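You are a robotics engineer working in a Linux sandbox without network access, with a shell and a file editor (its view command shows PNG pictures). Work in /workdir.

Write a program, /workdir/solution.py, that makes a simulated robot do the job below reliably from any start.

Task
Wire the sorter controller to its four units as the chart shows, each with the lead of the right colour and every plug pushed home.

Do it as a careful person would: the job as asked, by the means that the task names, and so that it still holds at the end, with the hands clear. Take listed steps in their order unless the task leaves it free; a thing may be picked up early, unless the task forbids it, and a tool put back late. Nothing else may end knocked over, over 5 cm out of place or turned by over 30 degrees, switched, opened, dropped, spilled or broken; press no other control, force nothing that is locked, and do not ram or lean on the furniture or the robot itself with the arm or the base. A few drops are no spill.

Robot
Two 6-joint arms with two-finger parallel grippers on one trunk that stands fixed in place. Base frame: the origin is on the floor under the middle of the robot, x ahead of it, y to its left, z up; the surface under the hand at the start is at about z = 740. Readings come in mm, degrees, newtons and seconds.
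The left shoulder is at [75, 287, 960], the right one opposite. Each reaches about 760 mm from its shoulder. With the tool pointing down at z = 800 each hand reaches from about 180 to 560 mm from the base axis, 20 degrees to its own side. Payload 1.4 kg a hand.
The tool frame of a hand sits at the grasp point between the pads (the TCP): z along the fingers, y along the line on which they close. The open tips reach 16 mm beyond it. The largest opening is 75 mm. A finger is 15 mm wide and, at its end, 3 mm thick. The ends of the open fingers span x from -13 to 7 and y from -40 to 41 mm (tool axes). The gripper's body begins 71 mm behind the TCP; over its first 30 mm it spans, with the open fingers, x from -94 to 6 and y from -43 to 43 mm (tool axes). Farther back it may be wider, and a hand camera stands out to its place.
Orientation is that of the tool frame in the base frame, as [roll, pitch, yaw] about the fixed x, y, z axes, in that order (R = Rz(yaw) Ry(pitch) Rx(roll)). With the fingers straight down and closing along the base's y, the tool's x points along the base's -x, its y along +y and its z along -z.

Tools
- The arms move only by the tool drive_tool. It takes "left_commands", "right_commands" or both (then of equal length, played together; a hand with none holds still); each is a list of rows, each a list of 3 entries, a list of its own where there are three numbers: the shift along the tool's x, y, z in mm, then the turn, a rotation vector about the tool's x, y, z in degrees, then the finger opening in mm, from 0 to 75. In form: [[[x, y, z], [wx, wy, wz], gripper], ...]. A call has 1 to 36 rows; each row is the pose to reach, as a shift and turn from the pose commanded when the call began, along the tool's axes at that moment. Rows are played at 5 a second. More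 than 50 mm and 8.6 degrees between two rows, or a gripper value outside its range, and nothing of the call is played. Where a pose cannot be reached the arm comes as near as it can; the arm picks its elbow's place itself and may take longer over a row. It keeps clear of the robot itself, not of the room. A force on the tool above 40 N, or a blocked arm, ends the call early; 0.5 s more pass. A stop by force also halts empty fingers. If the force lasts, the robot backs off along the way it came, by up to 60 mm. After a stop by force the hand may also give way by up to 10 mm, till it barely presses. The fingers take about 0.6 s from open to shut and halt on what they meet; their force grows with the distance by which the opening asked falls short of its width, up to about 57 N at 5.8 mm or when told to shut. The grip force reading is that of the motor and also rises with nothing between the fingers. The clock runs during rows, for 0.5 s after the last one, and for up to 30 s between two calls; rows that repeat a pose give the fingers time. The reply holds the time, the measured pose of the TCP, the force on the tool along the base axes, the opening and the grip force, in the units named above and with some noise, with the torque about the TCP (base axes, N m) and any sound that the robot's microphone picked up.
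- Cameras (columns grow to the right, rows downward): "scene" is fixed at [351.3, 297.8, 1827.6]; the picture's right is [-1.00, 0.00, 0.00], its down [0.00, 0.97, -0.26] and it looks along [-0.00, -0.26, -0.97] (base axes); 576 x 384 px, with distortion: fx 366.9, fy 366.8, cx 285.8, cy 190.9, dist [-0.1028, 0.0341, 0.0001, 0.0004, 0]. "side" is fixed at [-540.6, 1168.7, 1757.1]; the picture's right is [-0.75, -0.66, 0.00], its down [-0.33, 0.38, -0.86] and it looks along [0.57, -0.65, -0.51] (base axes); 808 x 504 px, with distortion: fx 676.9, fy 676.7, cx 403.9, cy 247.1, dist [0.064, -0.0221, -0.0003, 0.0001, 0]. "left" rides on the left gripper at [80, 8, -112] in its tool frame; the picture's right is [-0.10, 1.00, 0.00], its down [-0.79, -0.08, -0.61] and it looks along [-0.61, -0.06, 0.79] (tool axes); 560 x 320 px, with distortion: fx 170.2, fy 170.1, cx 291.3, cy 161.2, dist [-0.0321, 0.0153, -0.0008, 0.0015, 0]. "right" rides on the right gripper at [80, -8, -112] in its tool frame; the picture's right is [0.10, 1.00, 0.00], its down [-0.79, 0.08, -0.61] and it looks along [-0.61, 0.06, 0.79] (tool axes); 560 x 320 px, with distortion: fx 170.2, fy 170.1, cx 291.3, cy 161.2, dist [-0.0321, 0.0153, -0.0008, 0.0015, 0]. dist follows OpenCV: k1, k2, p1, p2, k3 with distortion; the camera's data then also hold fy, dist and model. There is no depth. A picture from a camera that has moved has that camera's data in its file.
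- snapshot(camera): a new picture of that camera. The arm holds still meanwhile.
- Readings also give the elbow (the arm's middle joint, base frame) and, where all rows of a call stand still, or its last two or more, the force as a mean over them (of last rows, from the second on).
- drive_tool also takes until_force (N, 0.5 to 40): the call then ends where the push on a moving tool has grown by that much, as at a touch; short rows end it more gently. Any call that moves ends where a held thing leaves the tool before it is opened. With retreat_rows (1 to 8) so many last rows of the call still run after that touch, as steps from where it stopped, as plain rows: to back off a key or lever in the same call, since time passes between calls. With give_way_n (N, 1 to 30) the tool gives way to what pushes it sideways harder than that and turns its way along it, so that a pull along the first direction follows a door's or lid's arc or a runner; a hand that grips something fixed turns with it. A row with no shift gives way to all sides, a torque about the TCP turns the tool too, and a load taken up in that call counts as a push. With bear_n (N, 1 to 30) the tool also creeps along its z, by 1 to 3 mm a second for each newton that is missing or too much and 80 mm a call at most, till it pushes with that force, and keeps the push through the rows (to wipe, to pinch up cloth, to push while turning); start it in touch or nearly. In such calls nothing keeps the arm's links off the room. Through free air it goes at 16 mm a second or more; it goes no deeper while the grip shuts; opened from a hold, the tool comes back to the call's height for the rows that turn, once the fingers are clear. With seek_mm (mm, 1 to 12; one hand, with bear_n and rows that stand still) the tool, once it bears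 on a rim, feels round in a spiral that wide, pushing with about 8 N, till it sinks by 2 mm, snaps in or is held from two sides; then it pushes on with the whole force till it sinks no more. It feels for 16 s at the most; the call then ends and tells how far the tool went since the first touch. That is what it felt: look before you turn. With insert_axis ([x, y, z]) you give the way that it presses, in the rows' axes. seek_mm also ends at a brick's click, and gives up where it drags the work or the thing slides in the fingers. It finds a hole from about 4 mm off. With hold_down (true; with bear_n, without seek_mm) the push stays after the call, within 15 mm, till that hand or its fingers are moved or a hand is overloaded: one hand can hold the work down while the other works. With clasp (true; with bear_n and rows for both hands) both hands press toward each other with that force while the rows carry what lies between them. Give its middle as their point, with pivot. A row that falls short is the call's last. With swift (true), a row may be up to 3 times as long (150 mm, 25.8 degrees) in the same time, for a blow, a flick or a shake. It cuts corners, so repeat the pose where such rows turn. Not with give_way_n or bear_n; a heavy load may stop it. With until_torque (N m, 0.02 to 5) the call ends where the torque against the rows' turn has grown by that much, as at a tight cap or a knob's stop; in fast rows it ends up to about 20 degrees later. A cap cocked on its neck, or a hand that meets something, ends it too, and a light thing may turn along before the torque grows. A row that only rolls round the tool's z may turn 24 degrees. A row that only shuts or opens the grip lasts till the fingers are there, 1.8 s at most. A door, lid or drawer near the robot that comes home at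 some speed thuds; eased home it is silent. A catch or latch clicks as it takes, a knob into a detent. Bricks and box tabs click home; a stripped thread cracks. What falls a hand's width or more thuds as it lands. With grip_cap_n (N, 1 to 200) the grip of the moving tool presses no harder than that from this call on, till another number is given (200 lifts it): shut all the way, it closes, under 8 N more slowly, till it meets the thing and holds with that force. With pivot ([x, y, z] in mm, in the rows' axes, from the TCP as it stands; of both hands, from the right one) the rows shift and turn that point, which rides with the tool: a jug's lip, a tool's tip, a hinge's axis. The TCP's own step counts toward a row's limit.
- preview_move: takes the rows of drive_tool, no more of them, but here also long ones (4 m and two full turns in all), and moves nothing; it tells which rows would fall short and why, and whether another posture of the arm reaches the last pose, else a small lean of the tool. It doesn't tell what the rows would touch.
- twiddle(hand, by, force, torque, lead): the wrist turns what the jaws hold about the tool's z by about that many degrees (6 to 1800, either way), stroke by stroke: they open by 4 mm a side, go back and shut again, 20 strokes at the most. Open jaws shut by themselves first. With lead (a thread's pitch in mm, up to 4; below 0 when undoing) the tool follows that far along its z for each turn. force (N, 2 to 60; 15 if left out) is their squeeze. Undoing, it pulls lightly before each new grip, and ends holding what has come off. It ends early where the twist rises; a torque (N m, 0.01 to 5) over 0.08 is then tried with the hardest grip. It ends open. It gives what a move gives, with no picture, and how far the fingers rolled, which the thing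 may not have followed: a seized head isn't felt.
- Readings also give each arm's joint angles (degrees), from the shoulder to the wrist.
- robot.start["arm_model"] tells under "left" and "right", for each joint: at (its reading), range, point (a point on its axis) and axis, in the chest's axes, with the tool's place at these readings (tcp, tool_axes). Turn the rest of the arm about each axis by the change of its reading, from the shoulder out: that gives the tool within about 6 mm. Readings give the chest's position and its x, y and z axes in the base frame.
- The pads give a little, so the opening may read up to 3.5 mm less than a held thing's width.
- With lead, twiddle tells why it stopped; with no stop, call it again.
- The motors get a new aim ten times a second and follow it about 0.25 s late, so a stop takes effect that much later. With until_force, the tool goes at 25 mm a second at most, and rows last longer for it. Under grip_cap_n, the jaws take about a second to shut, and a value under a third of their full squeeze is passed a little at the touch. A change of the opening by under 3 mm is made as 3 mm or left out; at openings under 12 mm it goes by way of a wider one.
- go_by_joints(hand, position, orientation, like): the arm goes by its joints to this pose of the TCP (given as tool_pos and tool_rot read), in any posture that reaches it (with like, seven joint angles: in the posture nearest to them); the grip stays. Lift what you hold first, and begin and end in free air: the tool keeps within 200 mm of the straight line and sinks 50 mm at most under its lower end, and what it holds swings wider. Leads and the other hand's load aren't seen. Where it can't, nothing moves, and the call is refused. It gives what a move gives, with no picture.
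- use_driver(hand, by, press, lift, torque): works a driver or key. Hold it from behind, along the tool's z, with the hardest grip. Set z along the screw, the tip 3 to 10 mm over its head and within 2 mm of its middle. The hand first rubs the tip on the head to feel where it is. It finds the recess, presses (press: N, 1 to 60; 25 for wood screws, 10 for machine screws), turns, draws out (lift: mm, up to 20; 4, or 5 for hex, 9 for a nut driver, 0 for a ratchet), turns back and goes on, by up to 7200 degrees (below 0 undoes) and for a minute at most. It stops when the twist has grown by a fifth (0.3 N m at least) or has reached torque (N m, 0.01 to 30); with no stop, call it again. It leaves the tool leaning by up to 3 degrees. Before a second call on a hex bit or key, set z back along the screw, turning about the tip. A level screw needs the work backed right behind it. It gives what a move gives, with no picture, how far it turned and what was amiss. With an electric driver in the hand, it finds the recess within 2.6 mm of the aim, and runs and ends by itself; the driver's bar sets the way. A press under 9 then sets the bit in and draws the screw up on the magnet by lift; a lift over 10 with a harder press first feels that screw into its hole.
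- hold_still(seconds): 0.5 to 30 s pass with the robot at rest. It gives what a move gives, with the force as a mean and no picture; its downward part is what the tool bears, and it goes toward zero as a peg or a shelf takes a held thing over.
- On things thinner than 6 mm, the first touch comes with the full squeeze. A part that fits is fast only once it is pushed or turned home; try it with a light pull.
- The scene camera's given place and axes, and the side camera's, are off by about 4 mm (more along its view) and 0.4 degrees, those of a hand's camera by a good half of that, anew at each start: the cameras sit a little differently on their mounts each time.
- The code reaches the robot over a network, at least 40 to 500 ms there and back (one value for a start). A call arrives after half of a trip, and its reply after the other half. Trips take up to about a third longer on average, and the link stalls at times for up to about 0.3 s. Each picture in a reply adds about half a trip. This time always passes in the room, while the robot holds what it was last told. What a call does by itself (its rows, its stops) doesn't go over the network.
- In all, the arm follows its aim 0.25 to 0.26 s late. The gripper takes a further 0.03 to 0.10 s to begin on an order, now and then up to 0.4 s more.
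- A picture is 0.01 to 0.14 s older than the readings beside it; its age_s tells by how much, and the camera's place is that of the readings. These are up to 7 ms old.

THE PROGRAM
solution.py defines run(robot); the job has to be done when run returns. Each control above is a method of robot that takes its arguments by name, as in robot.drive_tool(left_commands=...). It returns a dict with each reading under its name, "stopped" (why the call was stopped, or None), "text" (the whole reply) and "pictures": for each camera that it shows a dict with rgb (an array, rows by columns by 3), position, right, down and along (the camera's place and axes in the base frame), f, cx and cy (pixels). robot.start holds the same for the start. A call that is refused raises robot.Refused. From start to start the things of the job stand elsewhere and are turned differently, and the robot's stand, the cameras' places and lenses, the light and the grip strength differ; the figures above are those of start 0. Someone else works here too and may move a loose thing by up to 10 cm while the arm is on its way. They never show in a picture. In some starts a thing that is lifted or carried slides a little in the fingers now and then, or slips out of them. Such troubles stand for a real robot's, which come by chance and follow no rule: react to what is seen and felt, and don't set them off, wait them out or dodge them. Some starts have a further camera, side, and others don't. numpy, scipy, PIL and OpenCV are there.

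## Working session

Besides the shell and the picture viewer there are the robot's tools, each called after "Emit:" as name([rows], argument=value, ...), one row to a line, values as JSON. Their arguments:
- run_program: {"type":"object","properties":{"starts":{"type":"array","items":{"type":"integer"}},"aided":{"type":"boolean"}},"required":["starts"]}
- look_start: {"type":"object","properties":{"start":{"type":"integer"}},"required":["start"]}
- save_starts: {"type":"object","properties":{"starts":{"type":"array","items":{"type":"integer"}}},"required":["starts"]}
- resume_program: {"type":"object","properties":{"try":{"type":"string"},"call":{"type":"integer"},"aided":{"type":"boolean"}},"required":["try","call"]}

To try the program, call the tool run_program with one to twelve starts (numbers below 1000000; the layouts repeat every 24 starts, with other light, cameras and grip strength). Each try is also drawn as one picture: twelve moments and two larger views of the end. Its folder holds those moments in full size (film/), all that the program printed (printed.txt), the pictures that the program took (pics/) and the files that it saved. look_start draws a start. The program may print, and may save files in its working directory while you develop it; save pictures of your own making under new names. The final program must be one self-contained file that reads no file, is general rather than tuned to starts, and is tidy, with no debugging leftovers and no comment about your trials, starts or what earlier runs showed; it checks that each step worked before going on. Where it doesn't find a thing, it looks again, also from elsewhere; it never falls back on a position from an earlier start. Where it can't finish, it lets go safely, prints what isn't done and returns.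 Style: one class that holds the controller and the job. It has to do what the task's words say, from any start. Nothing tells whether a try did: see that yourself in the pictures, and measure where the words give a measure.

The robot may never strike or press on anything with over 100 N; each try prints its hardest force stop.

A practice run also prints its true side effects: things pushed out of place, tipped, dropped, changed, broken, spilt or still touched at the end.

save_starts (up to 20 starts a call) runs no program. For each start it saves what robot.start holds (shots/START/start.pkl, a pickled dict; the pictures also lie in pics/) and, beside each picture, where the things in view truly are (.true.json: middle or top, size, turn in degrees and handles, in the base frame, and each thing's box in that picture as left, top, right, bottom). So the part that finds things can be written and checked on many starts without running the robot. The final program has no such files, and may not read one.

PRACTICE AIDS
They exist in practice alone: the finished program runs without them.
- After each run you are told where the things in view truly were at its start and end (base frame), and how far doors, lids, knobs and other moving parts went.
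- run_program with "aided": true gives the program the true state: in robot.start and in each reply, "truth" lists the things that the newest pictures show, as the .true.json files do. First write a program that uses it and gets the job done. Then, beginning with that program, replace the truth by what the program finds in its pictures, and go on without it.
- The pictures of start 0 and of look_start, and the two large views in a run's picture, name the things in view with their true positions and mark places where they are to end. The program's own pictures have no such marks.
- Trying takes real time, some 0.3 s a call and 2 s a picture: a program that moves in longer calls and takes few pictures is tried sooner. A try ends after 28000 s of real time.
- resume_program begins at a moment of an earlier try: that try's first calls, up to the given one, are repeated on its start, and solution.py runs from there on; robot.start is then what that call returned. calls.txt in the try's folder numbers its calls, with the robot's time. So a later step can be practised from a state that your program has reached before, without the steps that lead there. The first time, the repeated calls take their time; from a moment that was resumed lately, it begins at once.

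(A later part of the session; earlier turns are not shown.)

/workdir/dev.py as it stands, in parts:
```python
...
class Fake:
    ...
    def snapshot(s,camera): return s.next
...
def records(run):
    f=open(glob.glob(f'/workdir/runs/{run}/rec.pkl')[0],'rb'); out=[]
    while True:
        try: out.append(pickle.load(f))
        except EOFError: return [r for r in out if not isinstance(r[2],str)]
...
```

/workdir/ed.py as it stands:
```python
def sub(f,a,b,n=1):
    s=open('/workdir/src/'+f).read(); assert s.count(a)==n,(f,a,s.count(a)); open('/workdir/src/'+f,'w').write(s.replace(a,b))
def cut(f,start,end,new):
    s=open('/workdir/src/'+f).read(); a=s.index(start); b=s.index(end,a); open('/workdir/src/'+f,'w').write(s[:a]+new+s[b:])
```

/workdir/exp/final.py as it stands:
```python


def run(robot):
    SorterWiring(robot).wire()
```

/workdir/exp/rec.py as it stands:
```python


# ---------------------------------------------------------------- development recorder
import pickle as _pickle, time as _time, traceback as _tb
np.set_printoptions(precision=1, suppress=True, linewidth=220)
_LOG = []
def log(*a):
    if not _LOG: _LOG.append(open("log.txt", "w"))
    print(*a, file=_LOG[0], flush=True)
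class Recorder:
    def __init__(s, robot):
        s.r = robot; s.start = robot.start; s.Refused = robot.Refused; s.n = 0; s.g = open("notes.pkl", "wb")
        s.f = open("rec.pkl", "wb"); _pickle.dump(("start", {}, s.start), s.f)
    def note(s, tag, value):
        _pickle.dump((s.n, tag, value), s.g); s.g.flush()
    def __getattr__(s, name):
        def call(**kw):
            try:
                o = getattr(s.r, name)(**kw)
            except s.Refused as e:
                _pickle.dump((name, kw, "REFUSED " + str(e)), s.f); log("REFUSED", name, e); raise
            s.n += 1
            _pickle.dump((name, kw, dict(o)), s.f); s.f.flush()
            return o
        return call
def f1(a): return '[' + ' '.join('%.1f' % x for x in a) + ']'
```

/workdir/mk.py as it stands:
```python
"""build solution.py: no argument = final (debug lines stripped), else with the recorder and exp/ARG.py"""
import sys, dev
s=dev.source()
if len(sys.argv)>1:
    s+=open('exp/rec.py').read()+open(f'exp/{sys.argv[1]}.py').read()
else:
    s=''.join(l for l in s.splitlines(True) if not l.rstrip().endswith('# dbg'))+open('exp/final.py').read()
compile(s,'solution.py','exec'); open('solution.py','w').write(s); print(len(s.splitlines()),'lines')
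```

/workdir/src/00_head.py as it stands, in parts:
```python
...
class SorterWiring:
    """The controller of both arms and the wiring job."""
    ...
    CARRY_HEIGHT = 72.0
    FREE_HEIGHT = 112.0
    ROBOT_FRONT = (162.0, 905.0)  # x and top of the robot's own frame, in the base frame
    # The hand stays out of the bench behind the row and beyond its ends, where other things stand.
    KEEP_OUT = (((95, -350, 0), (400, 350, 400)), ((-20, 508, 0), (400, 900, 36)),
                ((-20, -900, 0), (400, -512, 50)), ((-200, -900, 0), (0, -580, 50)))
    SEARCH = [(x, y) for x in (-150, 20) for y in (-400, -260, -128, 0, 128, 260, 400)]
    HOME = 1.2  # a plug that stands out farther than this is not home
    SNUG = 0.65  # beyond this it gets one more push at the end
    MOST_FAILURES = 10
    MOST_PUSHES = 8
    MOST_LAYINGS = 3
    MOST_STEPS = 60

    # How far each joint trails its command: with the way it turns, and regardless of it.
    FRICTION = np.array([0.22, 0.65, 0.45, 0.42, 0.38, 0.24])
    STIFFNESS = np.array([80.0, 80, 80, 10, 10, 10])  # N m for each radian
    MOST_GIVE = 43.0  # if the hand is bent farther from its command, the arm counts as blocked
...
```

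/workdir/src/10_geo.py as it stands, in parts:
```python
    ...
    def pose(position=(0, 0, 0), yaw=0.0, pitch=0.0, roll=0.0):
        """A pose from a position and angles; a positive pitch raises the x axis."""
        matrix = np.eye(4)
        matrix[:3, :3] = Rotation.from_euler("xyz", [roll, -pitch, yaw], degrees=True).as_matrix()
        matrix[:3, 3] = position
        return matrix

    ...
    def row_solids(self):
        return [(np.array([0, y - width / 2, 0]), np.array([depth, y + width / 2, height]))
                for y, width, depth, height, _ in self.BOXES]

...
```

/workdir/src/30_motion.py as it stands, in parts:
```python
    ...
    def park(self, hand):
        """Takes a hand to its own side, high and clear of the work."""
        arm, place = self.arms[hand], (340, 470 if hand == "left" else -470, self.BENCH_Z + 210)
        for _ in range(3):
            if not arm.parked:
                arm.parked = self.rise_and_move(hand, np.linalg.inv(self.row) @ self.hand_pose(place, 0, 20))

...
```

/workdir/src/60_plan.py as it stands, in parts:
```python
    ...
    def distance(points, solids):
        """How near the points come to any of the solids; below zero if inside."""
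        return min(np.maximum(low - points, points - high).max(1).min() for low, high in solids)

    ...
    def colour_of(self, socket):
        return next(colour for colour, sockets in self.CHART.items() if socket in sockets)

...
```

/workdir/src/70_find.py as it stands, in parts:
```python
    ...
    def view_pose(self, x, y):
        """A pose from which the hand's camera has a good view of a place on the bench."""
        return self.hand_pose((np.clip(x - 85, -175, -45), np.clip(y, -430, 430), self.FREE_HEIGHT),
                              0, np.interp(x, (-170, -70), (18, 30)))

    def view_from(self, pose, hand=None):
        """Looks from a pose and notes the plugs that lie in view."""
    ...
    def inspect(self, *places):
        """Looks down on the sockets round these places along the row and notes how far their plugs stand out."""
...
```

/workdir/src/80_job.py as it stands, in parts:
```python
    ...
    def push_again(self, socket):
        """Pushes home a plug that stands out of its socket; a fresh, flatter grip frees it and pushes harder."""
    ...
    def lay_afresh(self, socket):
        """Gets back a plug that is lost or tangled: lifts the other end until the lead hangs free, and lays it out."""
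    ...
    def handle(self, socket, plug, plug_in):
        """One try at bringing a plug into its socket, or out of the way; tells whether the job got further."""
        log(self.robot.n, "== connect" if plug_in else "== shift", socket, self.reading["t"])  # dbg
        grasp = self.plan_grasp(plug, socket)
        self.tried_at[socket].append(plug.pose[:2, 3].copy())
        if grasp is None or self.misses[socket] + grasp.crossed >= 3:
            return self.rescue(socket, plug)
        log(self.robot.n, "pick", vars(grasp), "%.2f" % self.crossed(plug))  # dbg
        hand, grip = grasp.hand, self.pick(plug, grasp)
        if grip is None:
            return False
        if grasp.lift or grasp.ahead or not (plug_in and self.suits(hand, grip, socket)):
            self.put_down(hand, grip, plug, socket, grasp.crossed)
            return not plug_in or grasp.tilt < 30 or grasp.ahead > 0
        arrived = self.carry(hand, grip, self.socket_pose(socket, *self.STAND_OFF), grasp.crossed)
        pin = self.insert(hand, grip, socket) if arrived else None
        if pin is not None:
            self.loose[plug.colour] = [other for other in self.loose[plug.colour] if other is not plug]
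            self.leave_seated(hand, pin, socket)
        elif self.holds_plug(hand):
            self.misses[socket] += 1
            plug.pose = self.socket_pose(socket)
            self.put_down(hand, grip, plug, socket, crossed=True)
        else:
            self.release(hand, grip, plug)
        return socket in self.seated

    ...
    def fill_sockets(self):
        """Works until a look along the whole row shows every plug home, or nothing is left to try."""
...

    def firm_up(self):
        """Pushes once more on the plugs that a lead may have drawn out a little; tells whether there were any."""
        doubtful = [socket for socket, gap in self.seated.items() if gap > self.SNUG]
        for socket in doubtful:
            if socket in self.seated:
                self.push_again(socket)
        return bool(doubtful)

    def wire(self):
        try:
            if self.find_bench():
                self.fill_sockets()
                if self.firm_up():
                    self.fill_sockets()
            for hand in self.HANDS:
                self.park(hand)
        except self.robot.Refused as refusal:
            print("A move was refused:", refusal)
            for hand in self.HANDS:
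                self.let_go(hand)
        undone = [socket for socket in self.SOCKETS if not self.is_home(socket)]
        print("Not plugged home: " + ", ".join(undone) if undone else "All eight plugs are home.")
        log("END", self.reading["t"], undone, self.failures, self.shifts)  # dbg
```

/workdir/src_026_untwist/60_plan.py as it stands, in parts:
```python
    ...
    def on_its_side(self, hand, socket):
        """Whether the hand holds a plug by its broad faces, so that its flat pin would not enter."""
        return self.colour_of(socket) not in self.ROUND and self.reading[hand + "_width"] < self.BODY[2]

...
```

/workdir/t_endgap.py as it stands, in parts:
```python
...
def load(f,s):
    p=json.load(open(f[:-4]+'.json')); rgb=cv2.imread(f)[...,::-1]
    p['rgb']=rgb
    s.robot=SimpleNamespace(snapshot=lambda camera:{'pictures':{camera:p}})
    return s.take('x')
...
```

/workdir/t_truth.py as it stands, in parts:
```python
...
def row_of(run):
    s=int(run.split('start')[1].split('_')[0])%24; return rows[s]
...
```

View /workdir/v/a.png

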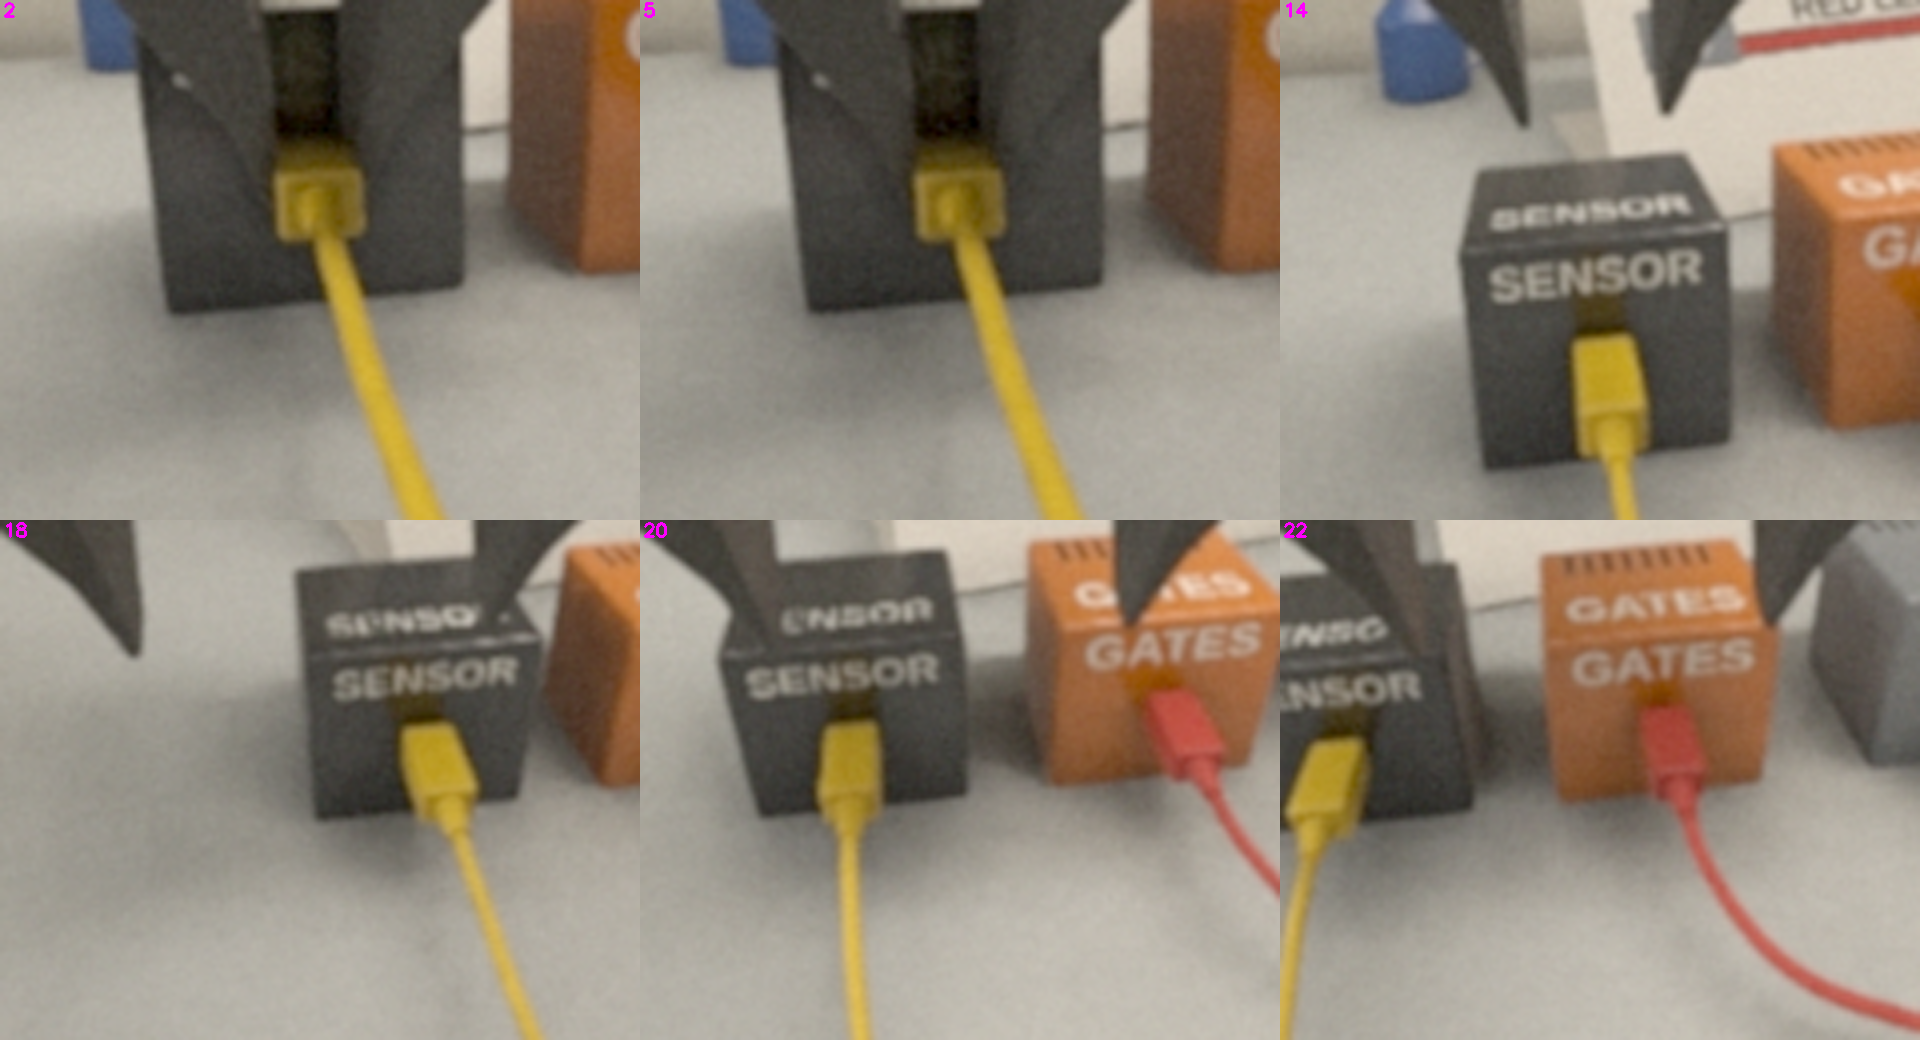

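```bash
cd /workdir && cat > exp/gap.py <<'EOF'
def run(robot):
    J = SorterWiring(Recorder(robot))
    J.row = J.pose((483.0, 4.6, 740))
    hand, socket = "left", "SENSOR"
    def truth(cam="left"):
        v = J.robot.snapshot(camera=cam)
        return [(t["centre"], t["yaw"], t["tilt"]) for t in v["truth"] if t["name"].startswith("yellow plug") and t["centre"][1] > 100]
    push = J.push
    def spy(*a):
        r = push(*a); log("   pushed", a[-1], J.reading["stopped"], J.reading["left_wrist_force"], truth()); return r
    J.push = spy
    try:
        for h in J.HANDS: J.arms[h].adrift = True
        for h in J.HANDS: J.park(h)
        J.view_from(J.view_pose(-90, 300), "left")
        J.seated[socket] = 0; J.latched.add(socket)
        J.inspect(330, 260, 210); log("before", J.seated, truth())
        J.push_again(socket); log("after", J.seated, truth())
        J.inspect(330, 260, 210); log("end", J.seated, truth())
    except Exception:
        log(_tb.format_exc()); raise
EOF
python3 mk.py gap; cat > t_gapstat.py <<'EOF'
"""measured gaps (log lines) against the true ones"""
from dev import *
from t_truth import row_of
import sys,collections,re
SO={"SENSOR": 290.0, "GATES": 185.0, "A": 75.0, "B": 25.0,"C": -25.0, "D": -75.0, "BELT": -185.0, "COUNTER": -290.0}
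FL=("SENSOR","B","C","COUNTER")
D=[]
for run in sorted(os.path.basename(d) for p in sys.argv[1:] for d in glob.glob(f'runs/{p}')):
    if not os.path.exists(f'runs/{run}/rec.pkl'): continue
    R=records(run); row=row_of(run)
    for l in open(f'runs/{run}/log.txt'):
        m=re.match(r'(\d+)\s+seat (\w+) (\S+) (\S+) (\S+) row (\S+)',l)
        if not m: continue
        n,s=int(m[1]),m[2]
        if n>=len(R): continue
        for t in R[n][2].get('truth',[]):
            if 'plug' in t['name']:
                c=np.array(t['centre'])-(row[0],row[1],740)
                if abs(c[1]-SO[s])<2.5 and c[2]>34 and c[0]>-17:
                    D.append((run,n,s,float(m[3]),float(m[4]),float(m[6]),(-7.5 if s in FL else -9)-c[0],t['tilt']-90,t['yaw']+90))
    del R
pickle.dump(D,open('v/gapstat.pkl','wb')); print(len(D))
EOF
(python3 t_gapstat.py '050*' '051*' '052*' '055*' '056*' > v/gapstat.txt 2>&1 &)
```

```text
1738 lines
```

Emit:
resume_program(try="063_start159", call=200, aided=true)

```text
start 159: the program ran to its end; ended at 454 s after 38 calls; force stops 0; side effects: none; picture: runs/065_start159/film.png
truly, at the start (base frame, mm): yellow lead middle [260.0, 245.0, 720.0]; yellow plug middle [369.0, 421.0, 747.0], turned -98.0 degrees; yellow plug middle [311.0, 32.0, 751.0], turned -113.0 degrees; red lead middle [336.0, 225.0, 743.0]; red plug middle [384.0, 376.0, 747.0], turned -84.0 degrees; red plug middle [414.0, 87.0, 747.0], turned -84.0 degrees; white lead middle [392.0, -161.0, 743.0]; white plug middle [457.0, 43.0, 747.0], turned -84.0 degrees; white plug middle [500.0, -345.0, 747.0], turned -84.0 degrees; blue lead middle [312.0, -173.0, 743.0]; blue plug middle [400.0, -41.0, 747.0], turned -100.0 degrees; blue plug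 middle [351.0, -327.0, 747.0], turned -100.0 degrees
truly, at the end (base frame, mm): yellow lead middle [348.0, 164.0, 756.0]; yellow plug middle [476.0, 295.0, 778.0], turned -90.0 degrees; yellow plug middle [476.0, 30.0, 778.0], turned -90.0 degrees; red lead middle [393.0, 59.0, 767.0]; red plug middle [474.0, 190.0, 778.0], turned -90.0 degrees; red plug middle [473.0, -70.0, 778.0], turned -90.0 degrees; white lead middle [384.0, -120.0, 749.0]; white plug middle [474.0, 80.0, 778.0], turned -90.0 degrees; white plug middle [444.0, -346.0, 747.0], turned -114.0 degrees; blue lead middle [365.0, -154.0, 752.0]; blue plug middle [475.0, -20.0, 778.0], turned -90.0 degrees; blue plug middle [341.0, -323.0, 747.0], turned -133.0 degrees; bearing ball middle [397.0, -613.0, 761.0], turned -90.0 degrees; sorting cup middle [493.0, -535.0, 762.0], turned -90.0 degrees; bearing ball middle [439.0, -613.0, 761.0], turned -90.0 degrees; bearing ball middle [397.0, -655.0, 761.0], turned -90.0 degrees
```

```bash
cd /workdir && cat runs/065_start159/log.txt; cat v/gapstat.txt; python3 - <<'EOF'
import pickle,numpy as np
np.set_printoptions(precision=1,suppress=True,linewidth=200)
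D=pickle.load(open('/workdir/v/gapstat.pkl','rb'))
for s in ("SENSOR","B","C","COUNTER","GATES","A","D","BELT"):
    A=np.array([d[3:] for d in D if d[2]==s and d[4]>.55])
    print(s,end=': ')
    for t in sorted(set(A[:,3])):
        B=A[A[:,3]==t]
        if t<3.2: print('%.1f n=%d'%(t,len(B)),np.percentile(B[:,0],[2,10,50,90,98]),end=' | ')
    print()
EOF
```

```text
6 view left [-180.9 299.7 117.6] 0.79
8    seat SENSOR 0.7 0.49 1.00 row 0.66
10    seat SENSOR 0.9 0.91 1.00 row 0.72
10    seat GATES 0.2 0.81 1.00 row 0.72
12    seat SENSOR 0.2 0.60 1.00 row 0.72
12    seat GATES -0.2 0.75 1.00 row 0.72
before {'SENSOR': np.float64(0.5779968545587235), 'GATES': np.float64(-0.04154979815526802)} [([474.0, 295.0, 778.0], -90.0, 90)]
13 == push again SENSOR 404.5
18    miss [0.4 1.0 -0.4] [-2.2, 1.0, 1.5]
19    shut 15.1 59.2
20    push 22 0 [14.4 -0.3 0.2] set()
   pushed 22 None [-9.8, -0.4, 7.0] [([476.0, 295.0, 778.0], -90.0, 90)]
22    push 27 0 [14.9 1.2 0.2] set()
   pushed 27 None [-11.7, 0.9, 8.4] [([476.0, 295.0, 778.0], -90.0, 89)]
24    push 31 0 [14.8 0.8 0.1] set()
   pushed 31 None [-11.8, 0.4, 10.6] [([476.0, 295.0, 778.0], -90.0, 90)]
30    seat SENSOR -0.3 0.55 1.00 row 0.69
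after {'SENSOR': np.float64(-0.3465475520203459), 'GATES': np.float64(-0.04154979815526802)} [([476.0, 295.0, 778.0], -90.0, 90)]
33    seat SENSOR -0.6 0.59 1.00 row 0.65
35    seat SENSOR -0.2 0.91 1.00 row 0.72
35    seat GATES 0.2 0.84 1.00 row 0.72
37    seat SENSOR -0.6 0.74 1.00 row 0.72
37    seat GATES -0.3 0.90 1.00 row 0.72
end {'SENSOR': np.float64(-0.49112559432824127), 'GATES': np.float64(-0.055685227924253664)} [([476.0, 295.0, 778.0], -90.0, 90)]
1926
SENSOR: -0.5 n=131 [-0.9 -0.6 -0.2  0.1  0.3] | 0.5 n=65 [-0.8 -0.6 -0.2  0.4  0.7] | 1.5 n=3 [0.8 0.8 0.9 1.3 1.4] | 2.5 n=1 [0.5 0.5 0.5 0.5 0.5] | 
B: -0.5 n=75 [-0.9 -0.7 -0.3  0.1  0.3] | 0.5 n=227 [-0.9 -0.5 -0.1  0.4  0.7] | 1.5 n=1 [1.5 1.5 1.5 1.5 1.5] | 2.5 n=1 [1.7 1.7 1.7 1.7 1.7] | 
C: -0.5 n=24 [-0.7 -0.4 -0.2  0.   0.1] | 0.5 n=253 [-0.6 -0.3  0.   0.4  0.6] | 2.5 n=1 [1.8 1.8 1.8 1.8 1.8] | 
COUNTER: -0.5 n=5 [-0.6 -0.5 -0.1 -0.  -0. ] | 0.5 n=232 [-0.8 -0.5  0.1  0.4  0.6] | 1.5 n=6 [-0.4 -0.3 -0.2  0.7  1.3] | 2.5 n=2 [2.  2.  2.1 2.3 2.3] | 
GATES: 0.0 n=153 [-0.5 -0.3  0.1  0.6  0.9] | 1.0 n=47 [0.2 0.3 0.5 0.8 1. ] | 2.0 n=4 [1.  1.  1.1 1.3 1.4] | 
A: 0.0 n=202 [-0.5 -0.4  0.   0.4  0.7] | 1.0 n=29 [-0.9 -0.1  0.4  0.7  1. ] | 
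D: 0.0 n=98 [-0.8 -0.4  0.1  0.4  0.5] | 1.0 n=124 [-0.4 -0.1  0.3  0.7  0.9] | 2.0 n=4 [0.3 0.4 0.6 0.7 0.7] | 3.0 n=1 [3. 3. 3. 3. 3.] | 
BELT: 0.0 n=138 [-0.6 -0.3  0.   0.4  0.7] | 1.0 n=55 [-0.6 -0.1  0.4  1.   1.3] | 2.0 n=3 [0.8 0.8 0.8 1.  1.1] | 
```

```bash
cd /workdir && cat > t_again.py <<'EOF'
from dev import *
from t_truth import row_of
import sys,collections,re
SO={"SENSOR": 290.0, "GATES": 185.0, "A": 75.0, "B": 25.0,"C": -25.0, "D": -75.0, "BELT": -185.0, "COUNTER": -290.0}
FL=("SENSOR","B","C","COUNTER")
def gap(o,row,s):
    for t in o.get('truth',[]):
        if 'plug' in t['name']:
            c=np.array(t['centre'])-(row[0],row[1],740)
            if abs(c[1]-SO[s])<2.5 and c[2]>34 and c[0]>-22: return '%.1f(%d,%d)'%((-7.5 if s in FL else -9)-c[0],t['yaw']+90,t['tilt']-90)
for run in sorted(os.path.basename(d) for p in sys.argv[1:] for d in glob.glob(f'runs/{p}')):
    if not os.path.exists(f'runs/{run}/rec.pkl'): continue
    L=open(f'runs/{run}/log.txt').read().splitlines()
    if not any('push again' in l for l in L): continue
    R=records(run); row=row_of(run)
    for i,l in enumerate(L):
        m=re.match(r'(\d+) == push again (\w+)',l)
        if not m: continue
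        n,s=int(m[1]),m[2]
        j=next((k for k in range(i+1,len(L)) if ' == ' in L[k] or 'END' in L[k]),len(L)-1)
        e=next((int(x.split()[0]) for x in L[i+1:j] if 'seat '+s+' ' in x),n+14)
        before=next((g for k in range(n,0,-1) if (g:=gap(R[k][2],row,s))),None)
        after=next((g for k in range(min(e,len(R)-1),n,-1) if (g:=gap(R[k][2],row,s))),None)
        snaps=[k-n for k in range(n,min(e,len(R))) if R[k][2].get('heard')]
        stops=[R[k][2]['stopped'][:60] for k in range(n,min(e,len(R))) if R[k][2].get('stopped')]
        shut=[x.split()[2] for x in L[i+1:j] if ' shut ' in x][:1]
        print(run,n,s,before,'->',after,shut,'heard' if snaps else 'FIRM',stops)
    del R
EOF
python3 t_again.py '04[89]*' '050*' '051*' '052*' '055*' '056*' > v/again.txt; grep -c . v/again.txt; grep FIRM v/again.txt; grep heard v/again.txt | cut -c1-150 | tail -50
```

```text
93
048_start72 242 A 0.0(0,1) -> 0.0(-1,0) ['15.0'] FIRM []
048_start73 207 COUNTER 7.5(3,5) -> 5.5(0,1) ['14.8'] FIRM []
048_start73 261 BELT 6.0(1,7) -> 5.0(1,4) ['14.8'] FIRM []
048_start76 116 B 2.5(-6,0) -> -0.5(0,0) ['14.8'] FIRM []
048_start76 154 D 2.0(0,2) -> 0.0(1,1) ['14.8'] FIRM []
048_start79 163 B 0.5(0,1) -> -0.5(0,1) ['14.8'] FIRM []
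048_start79 286 B 0.5(0,0) -> 0.5(0,-1) ['15.2'] FIRM []
048_start79 309 B 0.5(0,-1) -> 0.5(0,-1) ['14.8'] FIRM []
049_start83 234 COUNTER 1.5(0,2) -> 0.5(0,1) ['14.8'] FIRM []
049_start90 270 B 2.5(5,0) -> -0.5(0,0) ['15.1'] FIRM []
050_start106 332 COUNTER 3.5(-6,2) -> 0.5(0,0) ['15.0'] FIRM []
050_start106 359 SENSOR 1.5(0,0) -> -0.5(0,0) ['15.0'] FIRM []
050_start92 292 A 0.0(0,1) -> 1.0(-3,1) ['15.0'] FIRM []
050_start93 170 COUNTER 0.5(0,0) -> 0.5(0,0) ['14.8'] FIRM []
050_start97 276 D 1.0(1,2) -> 0.0(0,1) ['14.6'] FIRM []
051_start121 268 GATES 2.0(-1,2) -> 0.0(0,2) ['14.9'] FIRM []
051_start97 268 GATES 1.0(0,3) -> 0.0(0,1) ['14.8'] FIRM []
051_start98 244 BELT 0.0(0,1) -> 0.0(0,0) ['14.7'] FIRM []
052_start104 242 GATES 1.0(-1,2) -> 1.0(2,1) ['15.1'] FIRM []
052_start109 83 B 1.5(1,1) -> -0.5(0,0) ['14.7'] FIRM []
052_start111 305 D 1.0(1,2) -> 0.0(0,1) ['14.7'] FIRM []
052_start111 319 A 1.0(0,2) -> 0.0(-1,0) ['14.7'] FIRM []
052_start111 335 GATES 1.0(0,1) -> 0.0(0,0) ['14.7'] FIRM []
052_start113 147 A 0.0(0,0) -> 0.0(0,0) ['14.8'] FIRM []
052_start113 161 A 0.0(0,0) -> 0.0(0,0) ['14.8'] FIRM []
052_start114 151 B 2.5(5,-1) -> 0.5(0,0) ['14.8'] FIRM []
052_start114 267 GATES 1.0(0,3) -> 0.0(0,1) ['14.8'] FIRM []
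052_start115 266 D 1.0(0,2) -> 0.0(0,0) ['14.9'] FIRM []
052_start116 173 BELT 1.0(1,2) -> 0.0(0,1) ['15.0'] FIRM []
055_start119 120 D 3.0(-3,1) -> 0.0(0,1) ['14.7'] FIRM []
055_start119 299 B 0.5(3,1) -> -0.5(0,0) ['14.7'] FIRM []
055_start119 313 BELT 1.0(0,2) -> 0.0(0,1) ['14.7'] FIRM []
055_start120 273 D 2.0(0,-1) -> 0.0(1,-1) ['15.2'] FIRM []
055_start120 287 A 1.0(-1,2) -> 0.0(-1,0) ['15.0'] FIRM []
055_start120 303 BELT 1.0(0,3) -> 1.0(1,1) ['15.0'] FIRM []
055_start125 153 GATES 1.0(-1,4) -> 1.0(0,3) ['14.9'] FIRM []
055_start125 268 GATES 1.0(0,2) -> 0.0(0,1) ['14.9'] FIRM []
055_start126 233 BELT 2.0(-1,0) -> 0.0(1,0) ['15.2'] FIRM []
055_start130 387 D 1.0(0,3) -> 1.0(0,3) ['15.0'] FIRM []
055_start131 309 SENSOR 0.5(-1,1) -> -0.5(0,0) ['14.8'] FIRM []
055_start131 323 GATES 2.0(-2,1) -> 0.0(0,2) ['14.8'] FIRM []
055_start138 335 BELT 1.0(-1,2) -> 0.0(0,1) ['15.1'] FIRM []
056_start134 180 BELT 1.0(-2,2) -> 0.0(0,1) ['14.9'] FIRM []
048_start72 111 C 2.5(0,2) -> 0.5(0,1) ['14.6'] heard []
048_start72 345 COUNTER 5.5(-1,2) -> 0.5(0,1) ['14.8'] heard []
048_start73 221 COUNTER 5.5(0,1) -> 0.5(0,2) ['14.8'] heard []
048_start73 275 BELT 5.0(1,4) -> 1.0(0,4) ['15.2'] heard []
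048_start76 243 COUNTER 4.5(0,2) -> 0.5(0,1) ['14.8'] heard []
048_start78 160 SENSOR 7.5(-9,-3) -> -0.5(0,0) ['14.8'] heard []
048_start78 197 COUNTER 4.5(1,2) -> 0.5(0,1) ['14.8'] heard []
048_start79 151 C 4.5(1,2) -> 0.5(0,1) ['14.8'] heard []
049_start80 100 C 4.5(0,2) -> 0.5(0,1) ['14.7'] heard []
049_start81 379 COUNTER 5.5(1,1) -> 0.5(1,-1) ['15.0'] heard []
049_start83 59 B 2.5(0,1) -> 0.5(-1,0) ['14.8'] heard []
049_start84 108 B 5.5(1,0) -> -0.5(0,0) ['14.8'] heard []
049_start84 171 SENSOR 4.5(-2,2) -> -0.5(0,1) ['14.8'] heard []
049_start84 208 COUNTER 3.5(1,2) -> 0.5(0,1) ['14.8'] heard []
049_start85 108 D 6.0(0,-2) -> 0.0(1,-1) ['14.9'] heard []
049_start86 158 COUNTER 5.5(0,2) -> 0.5(0,1) ['14.7'] heard []
049_start86 249 SENSOR 1.5(-1,-2) -> -0.5(0,-1) ['14.7'] heard []
049_start87 192 SENSOR 2.5(0,-2) -> -0.5(0,-1) ['14.8'] heard []
049_start88 278 B 2.5(0,1) -> -0.5(0,1) ['14.8'] heard []
049_start94 208 COUNTER 3.5(2,-2) -> 0.5(0,0) ['14.7'] heard []
050_start102 154 SENSOR 6.5(-4,-2) -> -0.5(0,-1) ['15.0'] heard []
050_start102 194 COUNTER 4.5(0,2) -> 0.5(0,0) ['14.8'] heard []
050_start106 258 SENSOR 5.5(0,-2) -> 1.5(0,0) ['15.0'] heard []
050_start92 148 COUNTER 4.5(0,2) -> 0.5(0,1) ['14.8'] heard []
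050_start93 38 C 4.5(1,2) -> 0.5(2,1) ['15.2'] heard []
050_start93 156 COUNTER 1.5(0,2) -> 0.5(0,0) ['15.2'] heard []
050_start97 251 BELT 6.0(5,-1) -> 0.0(1,0) ['14.9'] heard []
051_start121 243 SENSOR 5.5(-3,1) -> -0.5(0,1) ['14.9'] heard []
051_start122 237 SENSOR 2.5(-1,-2) -> 0.5(-1,-1) ['15.1'] heard []
051_start70 70 B 4.5(2,1) -> 0.5(0,1) ['15.1'] heard []
051_start98 146 COUNTER 6.5(0,3) -> 0.5(0,0) ['14.7'] heard []
052_start104 59 C 3.5(-2,2) -> 0.5(0,1) ['15.1'] heard []
052_start105 182 COUNTER 4.5(0,2) -> 0.5(0,1) ['14.7'] heard []
052_start110 163 COUNTER 5.5(0,2) -> 0.5(0,1) ['15.0'] heard []
052_start111 77 C 5.5(1,1) -> 0.5(0,1) ['14.7'] heard []
052_start111 188 COUNTER 2.5(-1,2) -> 0.5(0,1) ['14.7'] heard []
052_start115 170 COUNTER 2.5(0,2) -> 0.5(0,1) ['14.6'] heard []
055_start119 160 COUNTER 5.5(0,2) -> 0.5(1,1) ['14.8'] heard []
055_start120 126 C 4.5(0,1) -> 0.5(0,1) ['15.2'] heard []
055_start120 169 COUNTER 4.5(-1,1) -> 0.5(0,1) ['15.2'] heard []
055_start125 219 COUNTER 5.5(0,2) -> 0.5(0,2) ['14.9'] heard []
055_start128 222 SENSOR 4.5(-1,0) -> 0.5(1,1) ['14.7'] heard []
055_start130 258 B 6.5(4,-1) -> 0.5(0,-1) ['15.0'] heard []
055_start131 207 SENSOR 5.5(-1,2) -> 0.5(-1,2) ['14.8'] heard []
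056_start132 135 GATES 5.0(-3,3) -> 0.0(0,3) ['15.0'] heard []
056_start136 58 C 2.5(1,1) -> 0.5(0,0) ['15.0'] heard []
056_start136 223 COUNTER 4.5(1,2) -> 0.5(0,2) ['15.0'] heard []
056_start139 156 COUNTER 5.5(-2,2) -> 0.5(0,1) ['14.8'] heard []
056_start140 228 SENSOR 5.5(0,-2) -> -0.5(0,-1) ['15.0'] heard []
056_start142 207 COUNTER 6.5(4,-2) -> 0.5(0,-2) ['15.0'] heard []
```

```bash
cd /workdir && grep -n "==\|shut\|END\|put down\|STOP" runs/058_start154/log.txt | cut -d: -f2- | cut -c1-90 | tail -48 | paste - - | column -t -s$'\t' | cut -c1-190; diff <(cat src_026/*.py) <(cat src_026_untwist/*.py); grep -n "def suits" -A14 src/60_plan.py; grep -n "def open_sockets" -A12 src/60_plan.py
```

```text
60a61
>     UNTWIST_HEIGHT = 30.0  # a plug that is let go this high can turn over as its lead wants
91c92
<         self.rescues, self.layings, self.pushes = Counter(), Counter(), Counter()
---
>         self.rescues, self.layings, self.twists, self.pushes = Counter(), Counter(), Counter(), Counter()
882a884,887
>     def on_its_side(self, hand, socket):
>         """Whether the hand holds a plug by its broad faces, so that its flat pin would not enter."""
>         return self.colour_of(socket) not in self.ROUND and self.reading[hand + "_width"] < self.BODY[2]
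> 
884c889
<         """Whether the hand can push a plug home as it holds it; a flat pin does not enter on its side."""
---
>         """Whether the hand can push a plug home as it holds it."""
888c893
<         held = self.holds_plug(hand) and (self.colour_of(socket) in self.ROUND or self.reading[hand + "_width"] > 14)
---
>         held = self.holds_plug(hand) and not self.on_its_side(hand, socket)
1328c1333
<     def put_down(self, hand, grip, plug, socket, crossed=False):
---
>     def put_down(self, hand, grip, plug, socket, crossed=False, height=1.0):
1334c1339
<         spot[2, 3] += 1 - self.apply(spot, lowest)[:, 2].min()
---
>         spot[2, 3] += height - self.apply(spot, lowest)[:, 2].min()
1527c1532
<     def unplug(self, socket, onward=()):
---
>     def unplug(self, socket, onward=(), height=1.0):
1541c1546
<                 self.put_down(hand, grip, plug, socket, crossed=not onward)
---
>                 self.put_down(hand, grip, plug, socket, not onward, height)
1550,1551c1555,1559
<     def lay_afresh(self, socket):
<         """Gets back a plug that is lost or tangled: lifts the other end until the lead hangs free, and lays it out."""
---
>     def lay_afresh(self, socket, twisted=False):
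>         """Takes out the other end of a lead whose plug is lost, tangled or twisted; tells whether it could.
> 
>         A twisted lead is let go, so that it unwinds; any other is lifted until it hangs free, and laid out.
>         """
1556c1564
<         self.failures[socket] = 0
---
>         self.failures[socket] = self.misses[socket] = 0
1558,1559c1566,1570
<         self.unplug(end, [self.hand_pose((x, self.SOCKETS[end] + share * shift, z), 0, tilt)
<                           for x, share, z, tilt in self.HOIST])
---
>         if twisted:
>             self.unplug(end, height=self.UNTWIST_HEIGHT)
>         else:
>             self.unplug(end, [self.hand_pose((x, self.SOCKETS[end] + share * shift, z), 0, tilt)
>                               for x, share, z, tilt in self.HOIST])
1561a1573,1578
>     def untwist(self, hand, grip, plug, socket, crossed):
>         """Puts down a plug that is held on its side; if that keeps happening, its lead is twisted."""
>         self.twists[socket] += 1
>         self.put_down(hand, grip, plug, socket, crossed)
>         return self.twists[socket] % 3 > 0 or self.lay_afresh(socket, twisted=True)
> 
1563a1581,1584
>         if self.distance(plug.pose[None, :3, 3], self.row_solids()) < -4:  # it may hang in its socket
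>             self.inspect(self.SOCKETS[socket])
>             if socket in self.seated:
>                 return True
1585a1607,1608
>         if plug_in and self.on_its_side(hand, socket):
>             return self.untwist(hand, grip, plug, socket, grasp.crossed)
97:    def suits(self, hand, grip, socket):
98-        """Whether the hand can push a plug home as it holds it; a flat pin does not enter on its side."""
99-        pose = self.socket_pose(socket) @ np.linalg.inv(grip)
100-        low = self.apply(pose, self.hand_points(15))[:, 2].min()
101-        log(self.robot.n, "   suits", f1((self.clearance(pose, 15), low, self.ease(hand, pose))))  # dbg
102-        held = self.holds_plug(hand) and (self.colour_of(socket) in self.ROUND or self.reading[hand + "_width"] > 14)
103-        return held and self.clearance(pose, 15) > 2 and low > 20 and self.ease(hand, pose) > -5
104-
105-    # ------------------------------------------------------------------ order of work
106-
107-    def colour_of(self, socket):
108-        return next(colour for colour, sockets in self.CHART.items() if socket in sockets)
109-
110-    def other_end(self, socket):
111-        return next(end for end in self.CHART[self.colour_of(socket)] if end != socket)
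203:    def open_sockets(self):
204-        return [socket for socket in self.SOCKETS
205-                if socket not in self.seated and self.failures[socket] < self.MOST_FAILURES]
206-
207-    def in_lane(self, socket):
208-        """The other sockets whose loose plugs lie where this one's lead would hang."""
209-        plugs = {other: self.plug_for(other) for other in self.open_sockets() if other != socket}
210-        return [other for other, plug in plugs.items()
211-                if plug is not None and self.covers(socket, plug.pose) > 0.5 and self.shifts[other] < 3]
212-
213-    def next_step(self):
214-        """The socket whose plug is next, and whether that goes in or only out of the way."""
215-        socket = min(self.open_sockets(), key=self.cost)bash: column: command not found
```

```bash
cd /workdir && grep "==\|shut\|END\|edge \|STOP" runs/058_start154/log.txt | cut -c1-50 | tail -52 | tr '\n' '|'; echo; python3 t_truth.py 058_start154 y | tail -c 1500
```

```text
21 == connect GATES 653.4|38 == connect GATES 681.1|52 == connect GATES 702.5|67 == connect SENSOR 726.3|79    shut 13.1 57.4|94 == connect SENSOR 765.1|106    shut 13.1 56.7|121 == connect SENSOR 802.4|133    shut 13.1 56.7|148 == connect SENSOR 842.3|157    shut 13.1 56.8|163 == unplug B 866.3|173    shut 15.0 57.1|186 == connect B 912.8|198    shut 15.0 57.1|218 == connect B 979.9|243 == connect B 1017.6|261 == connect B 1052.0|261 == unplug A 1052.0|271    shut 15.0 56.9|282 == connect B 1085.9|294    shut 15.4 57.0|327 == connect A 1195.2|339    shut 15.0 57.0|357 == push again GATES 1257.7|367    shut 15.0 57.2|375 == push again GATES 1287.6|385    shut 15.0 57.2|393 == unplug GATES 1317.7|403    shut 15.0 57.5|414 == connect SENSOR 1350.2|439 == connect SENSOR 1380.0|464 == connect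 SENSOR 1408.3|479    shut 15.4 56.5|500 == connect GATES 1478.1|511    shut 15.0 57.8|END {'BELT': np.float64(0.02935275798858951), 'COU|
(-0,25,38|0,0) ; 505 y(0,290,38|0,1) y(-0,25,38|0,0) ; 506 y(0,290,38|0,1) y(-0,25,38|0,0) ; 507 y(0,290,38|0,1) y(-0,25,38|0,0) ; 508 y(0,290,38|0,1) y(-0,25,38|0,0) ; 509 y(0,290,38|0,1) y(-0,25,38|0,0) ; 510 y(0,290,38|0,1) y(-0,25,38|0,0) ; 511 y(0,290,38|0,1) y(-0,25,38|0,0) ; 512 y(0,290,38|0,1) y(-0,25,38|0,0) ; 513 y(0,291,38|1,0) y(-0,25,38|0,0) ; 514 y(0,291,38|1,0) y(-0,25,38|0,0) ; 515 y(0,290,38|0,0) y(-0,25,38|0,0) ; 516 y(0,290,38|0,0) y(-0,25,38|0,0) ; 517 y(0,290,38|0,0) y(-0,25,38|0,0) ; 518 y(0,290,38|0,0) y(-0,25,38|0,0) ; 519 y(0,290,38|0,0) y(-0,25,38|0,0) ; 520 y(0,290,38|0,0) y(-0,25,38|0,0) ; 521 y(0,290,38|0,0) y(-0,25,38|0,0) ; 522 y(0,290,38|0,0) y(-0,25,38|0,0) ; 523 y(0,290,38|0,0) y(-0,25,38|0,0) ; 524 y(0,290,38|0,0) y(-0,25,38|0,0) ; 525 y(0,290,38|0,0) y(-0,25,38|0,0) ; 526 y(0,290,38|0,0) y(-0,25,38|0,0) ; 527 y(0,290,38|0,0) y(-0,25,38|0,0) ; 528 y(0,290,38|0,0) y(-0,25,38|0,0) ; 529 y(0,290,38|0,0) y(-0,25,38|0,0) ; 530 y(0,290,38|0,0) y(-0,25,38|0,0) ; 531 y(0,290,38|0,0) y(-0,25,38|0,0) ; 532 y(0,290,38|0,0) y(-0,25,38|0,0) ; 533 y(0,290,38|0,0) y(-0,25,38|0,0) ; 534 y(0,290,38|0,0) y(-0,25,38|0,0) ; 535 y(0,290,38|0,0) y(-0,25,38|0,0) ; 536 y(0,290,38|0,0) y(-0,25,38|0,0) ; 537 y(0,290,38|0,0) y(-0,25,38|0,0) ; 538 y(0,290,38|0,0) y(-0,25,38|0,0) ; 539 y(0,290,38|0,0) y(-0,25,38|0,0) ; 540 y(0,290,38|0,0) y(-0,25,38|0,0) ; 541 y(0,290,38|0,0) y(-0,25,38|0,0) ; 542 y(0,290,38|0,0) y(-0,25,38|0,0) ; 543 y(0,290,38|0,0) y(-0,25,38|0,0) ; 
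```

```bash
cd /workdir && cat ed.py && python3 - <<'EOF'
from ed import *
sub('00_head','    SNUG = 0.65  # beyond this it gets one more push at the end\n','')
sub('00_head','''        self.rescues, self.layings, self.pushes = Counter(), Counter(), Counter()
''','''        self.rescues, self.layings, self.pushes = Counter(), Counter(), Counter()
        self.twists = Counter()  # how often a socket's plug was found on its side
''')
sub('60_plan','''    def suits(self, hand, grip, socket):
        """Whether the hand can push a plug home as it holds it; a flat pin does not enter on its side."""
''','''    def on_its_side(self, hand, socket):
        """Whether the hand holds a plug by its broad faces, so that its flat pin would not enter."""
        return self.colour_of(socket) not in self.ROUND and self.reading[hand + "_width"] <= self.BODY[2]

    def suits(self, hand, grip, socket):
        """Whether the hand can push a plug home as it holds it."""
''')
sub('60_plan','''(self.colour_of(socket) in self.ROUND or self.reading[hand + "_width"] > 14)''','''not self.on_its_side(hand, socket)''')
sub('80_job','''        """Gets back a plug that is lost or tangled: lifts the other end until the lead hangs free, and lays it out."""''',
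'''        """Frees a lost, tangled or twisted plug: lifts the other end until the lead hangs free, and lays it out."""''')
sub('80_job','''        self.misses[socket] = 0
        self.rescues[socket] += 1
        if self.rescues[socket] % 5 == 0 and self.lay_afresh(socket):
            return True
''','''        if self.distance(plug.pose[None, :3, 3], self.row_solids()) < -4:  # it may hang in its socket
            self.inspect(self.SOCKETS[socket])
            if socket in self.seated:
                return True
        self.misses[socket] = 0
        self.rescues[socket] += 1
        twisted = self.twists.pop(socket, 0) > 1
        if (twisted or self.rescues[socket] % 5 == 0) and self.lay_afresh(socket):
            return True
''')
sub('80_job','''        if grasp.lift or grasp.ahead or not (plug_in and self.suits(hand, grip, socket)):
''','''        self.twists[socket] += self.on_its_side(hand, socket)
        if grasp.lift or grasp.ahead or not (plug_in and self.suits(hand, grip, socket)):
''')
cut('80_job','    def firm_up(self):','    def wire(self):','''    def firm_up(self):
        """Pushes once more on every plug, since the pictures cannot rule out a gap of a millimetre."""
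        for socket in sorted(self.seated, key=self.SOCKETS.get, reverse=self.arms["right"].parked):
            if socket in self.seated:
                self.push_again(socket)

''')
sub('80_job','''                if self.firm_up():
                    self.fill_sockets()
''','''                self.firm_up()
                self.fill_sockets()
''')
EOF
diff <(cat src_026/*.py) <(cat src/*.py); grep -n "def distance" -A10 src/*.py; python3 mk.py job; cat exp/job.py
```

```text
def sub(f,a,b,n=1):
    s=open('/workdir/src/'+f).read(); assert s.count(a)==n,(f,a,s.count(a)); open('/workdir/src/'+f,'w').write(s.replace(a,b))
def cut(f,start,end,new):
    s=open('/workdir/src/'+f).read(); a=s.index(start); b=s.index(end,a); open('/workdir/src/'+f,'w').write(s[:a]+new+s[b:])
src/60_plan.py:14:    def distance(points, solids):
src/60_plan.py-15-        """How near the points come to any of the solids; below zero if inside."""
src/60_plan.py-16-        return min(np.maximum(low - points, points - high).max(1).min() for low, high in solids)
src/60_plan.py-17-
src/60_plan.py-18-    def clearance(self, pose, opening):
src/60_plan.py-19-        """How far the hand keeps from the boxes, the seated plugs and the other things on the bench."""
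src/60_plan.py-20-        seated = [((-50, self.SOCKETS[socket] - 8, 30), (0, self.SOCKETS[socket] + 8, 45)) for socket in self.seated]
src/60_plan.py-21-        return self.distance(self.apply(pose, self.hand_points(opening)), [*self.row_solids(), *seated, *self.KEEP_OUT])
src/60_plan.py-22-
src/60_plan.py-23-    def neighbours(self, plug):
src/60_plan.py-24-        return [other for plugs in self.loose.values() for other in plugs if other is not plug]
1723 lines
def run(robot):
    J = SorterWiring(Recorder(robot))
    try:
        J.wire()
    except Exception:
        log(_tb.format_exc()); raiseTraceback (most recent call last):
  File "<stdin>", line 2, in <module>
  File "/workdir/ed.py", line 2, in sub
    s=open('/workdir/src/'+f).read(); assert s.count(a)==n,(f,a,s.count(a)); open('/workdir/src/'+f,'w').write(s.replace(a,b))
      ~~~~^^^^^^^^^^^^^^^^^^^
FileNotFoundError: [Errno 2] No such file or directory: '/workdir/src/00_head'
```

```bash
cd /workdir && python3 - <<'EOF'
from ed import *
sub('00_head.py','    SNUG = 0.65  # beyond this it gets one more push at the end\n','')
sub('00_head.py','''        self.rescues, self.layings, self.pushes = Counter(), Counter(), Counter()
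''','''        self.rescues, self.layings, self.pushes = Counter(), Counter(), Counter()
        self.twists = Counter()  # how often a socket's plug was found on its side
''')
sub('60_plan.py','''    def suits(self, hand, grip, socket):
        """Whether the hand can push a plug home as it holds it; a flat pin does not enter on its side."""
''','''    def on_its_side(self, hand, socket):
        """Whether the hand holds a plug by its broad faces, so that its flat pin would not enter."""
        return self.colour_of(socket) not in self.ROUND and self.reading[hand + "_width"] <= self.BODY[2]

    def suits(self, hand, grip, socket):
        """Whether the hand can push a plug home as it holds it."""
''')
sub('60_plan.py','''(self.colour_of(socket) in self.ROUND or self.reading[hand + "_width"] > 14)''','''not self.on_its_side(hand, socket)''')
sub('80_job.py','''        """Gets back a plug that is lost or tangled: lifts the other end until the lead hangs free, and lays it out."""''',
'''        """Frees a lost, tangled or twisted plug: lifts the other end until the lead hangs free, and lays it out."""''')
sub('80_job.py','''        self.misses[socket] = 0
        self.rescues[socket] += 1
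        if self.rescues[socket] % 5 == 0 and self.lay_afresh(socket):
            return True
''','''        if self.distance(plug.pose[None, :3, 3], self.row_solids()) < -4:  # it may hang in its socket
            self.inspect(self.SOCKETS[socket])
            if socket in self.seated:
                return True
        self.misses[socket] = 0
        self.rescues[socket] += 1
        twisted = self.twists.pop(socket, 0) > 1
        if (twisted or self.rescues[socket] % 5 == 0) and self.lay_afresh(socket):
            return True
''')
sub('80_job.py','''        if grasp.lift or grasp.ahead or not (plug_in and self.suits(hand, grip, socket)):
''','''        self.twists[socket] += self.on_its_side(hand, socket)
        if grasp.lift or grasp.ahead or not (plug_in and self.suits(hand, grip, socket)):
''')
cut('80_job.py','    def firm_up(self):','    def wire(self):','''    def firm_up(self):
        """Pushes once more on every plug, since the pictures cannot rule out a gap of a millimetre."""
        for socket in sorted(self.seated, key=self.SOCKETS.get, reverse=self.arms["right"].parked):
            if socket in self.seated:
                self.push_again(socket)

''')
sub('80_job.py','''                if self.firm_up():
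                    self.fill_sockets()
''','''                self.firm_up()
                self.fill_sockets()
''')
EOF
diff <(cat src_026/*.py) <(cat src/*.py) | grep -c '^[<>]'; python3 mk.py job; cat sm.py
```

```text
30
1731 lines
"""short account of runs"""
import sys,re,glob,numpy as np
for pat in sys.argv[1:]:
  for f in sorted(glob.glob(f'runs/{pat}/log.txt')):
    out=[]
    for l in open(f):
        w=l.split()
        if '==' in l: out.append(f"\n {w[0]} {' '.join(w[2:-1]).replace('connect ','')}:")
        elif w[0]=='END' or 'Traceback' in l or 'Error' in l: out.append('\n'+l.strip())
        elif len(w)<2: pass
        elif w[1]=='pick':
            d=eval(l[l.index('{'):l.index('}')+1]); out.append(d['hand'][0]+(str([d[k] for k in('tilt','slant','opening','aside','roll')]).replace(' ','') if (d['tilt'],d['slant'],d['opening'],d['roll'])!=(38,1,34,0) else '')+('X' if d.get('crossed',float(w[-1])>.05) else '')+('' if not d.get('creep') else 'c' if d['creep']>0 else 'b'))
        elif w[1]=='shut': out.append('w'+w[2])
        elif w[1]=='grip':
            p=float(re.findall(r'\[([^\]]*)\]',l)[1].split()[1])
            if abs(p)>4: out.append('pitch%d'%p)
        elif w[1]=='sweep': out.append('SWEEP'+('' if float(w[2])>1.5 else '-'))
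        elif w[1]=='edge': out.append('EDGE'+w[2])
        elif w[1]=='feel': out.append('f')
        elif w[1]=='push': out.append('p'+w[2]+('r' if w[3] not in('0','0.0') and w[3][0]!='[' else '')+('!' if 'snap' in l else ''))
        elif w[1]=='STOP': out.append('STOP('+' '.join(w[2:])[:28]+')')
        elif w[1]=='heard' and 'snap' not in l: out.append('HEARD('+' '.join(w[2:])[:24]+')')
        elif w[1] in('haul','no'): out.append(' '.join(w[1:4]))
        elif w[1]=='pinch': out.append('pinch'+w[2])
        elif w[1]=='put': out.append('put'+','.join(w[3:5]).replace('.0',''))
        elif w[1]=='seat' and (float(w[3])>1.2 or float(w[4])<.5 or float(w[5])<-.1): out.append('seat'+','.join(w[2:6]))
    t=' '.join(out); t=re.sub(r'\n (\d+) (\w+): (\w)(\S*) w1[345]\.\d( f)+( p2\d)* p(\d+)! (?=\n)',r'\1\2\4 ok, ',t)
    print(f.split('/')[1],t)
```

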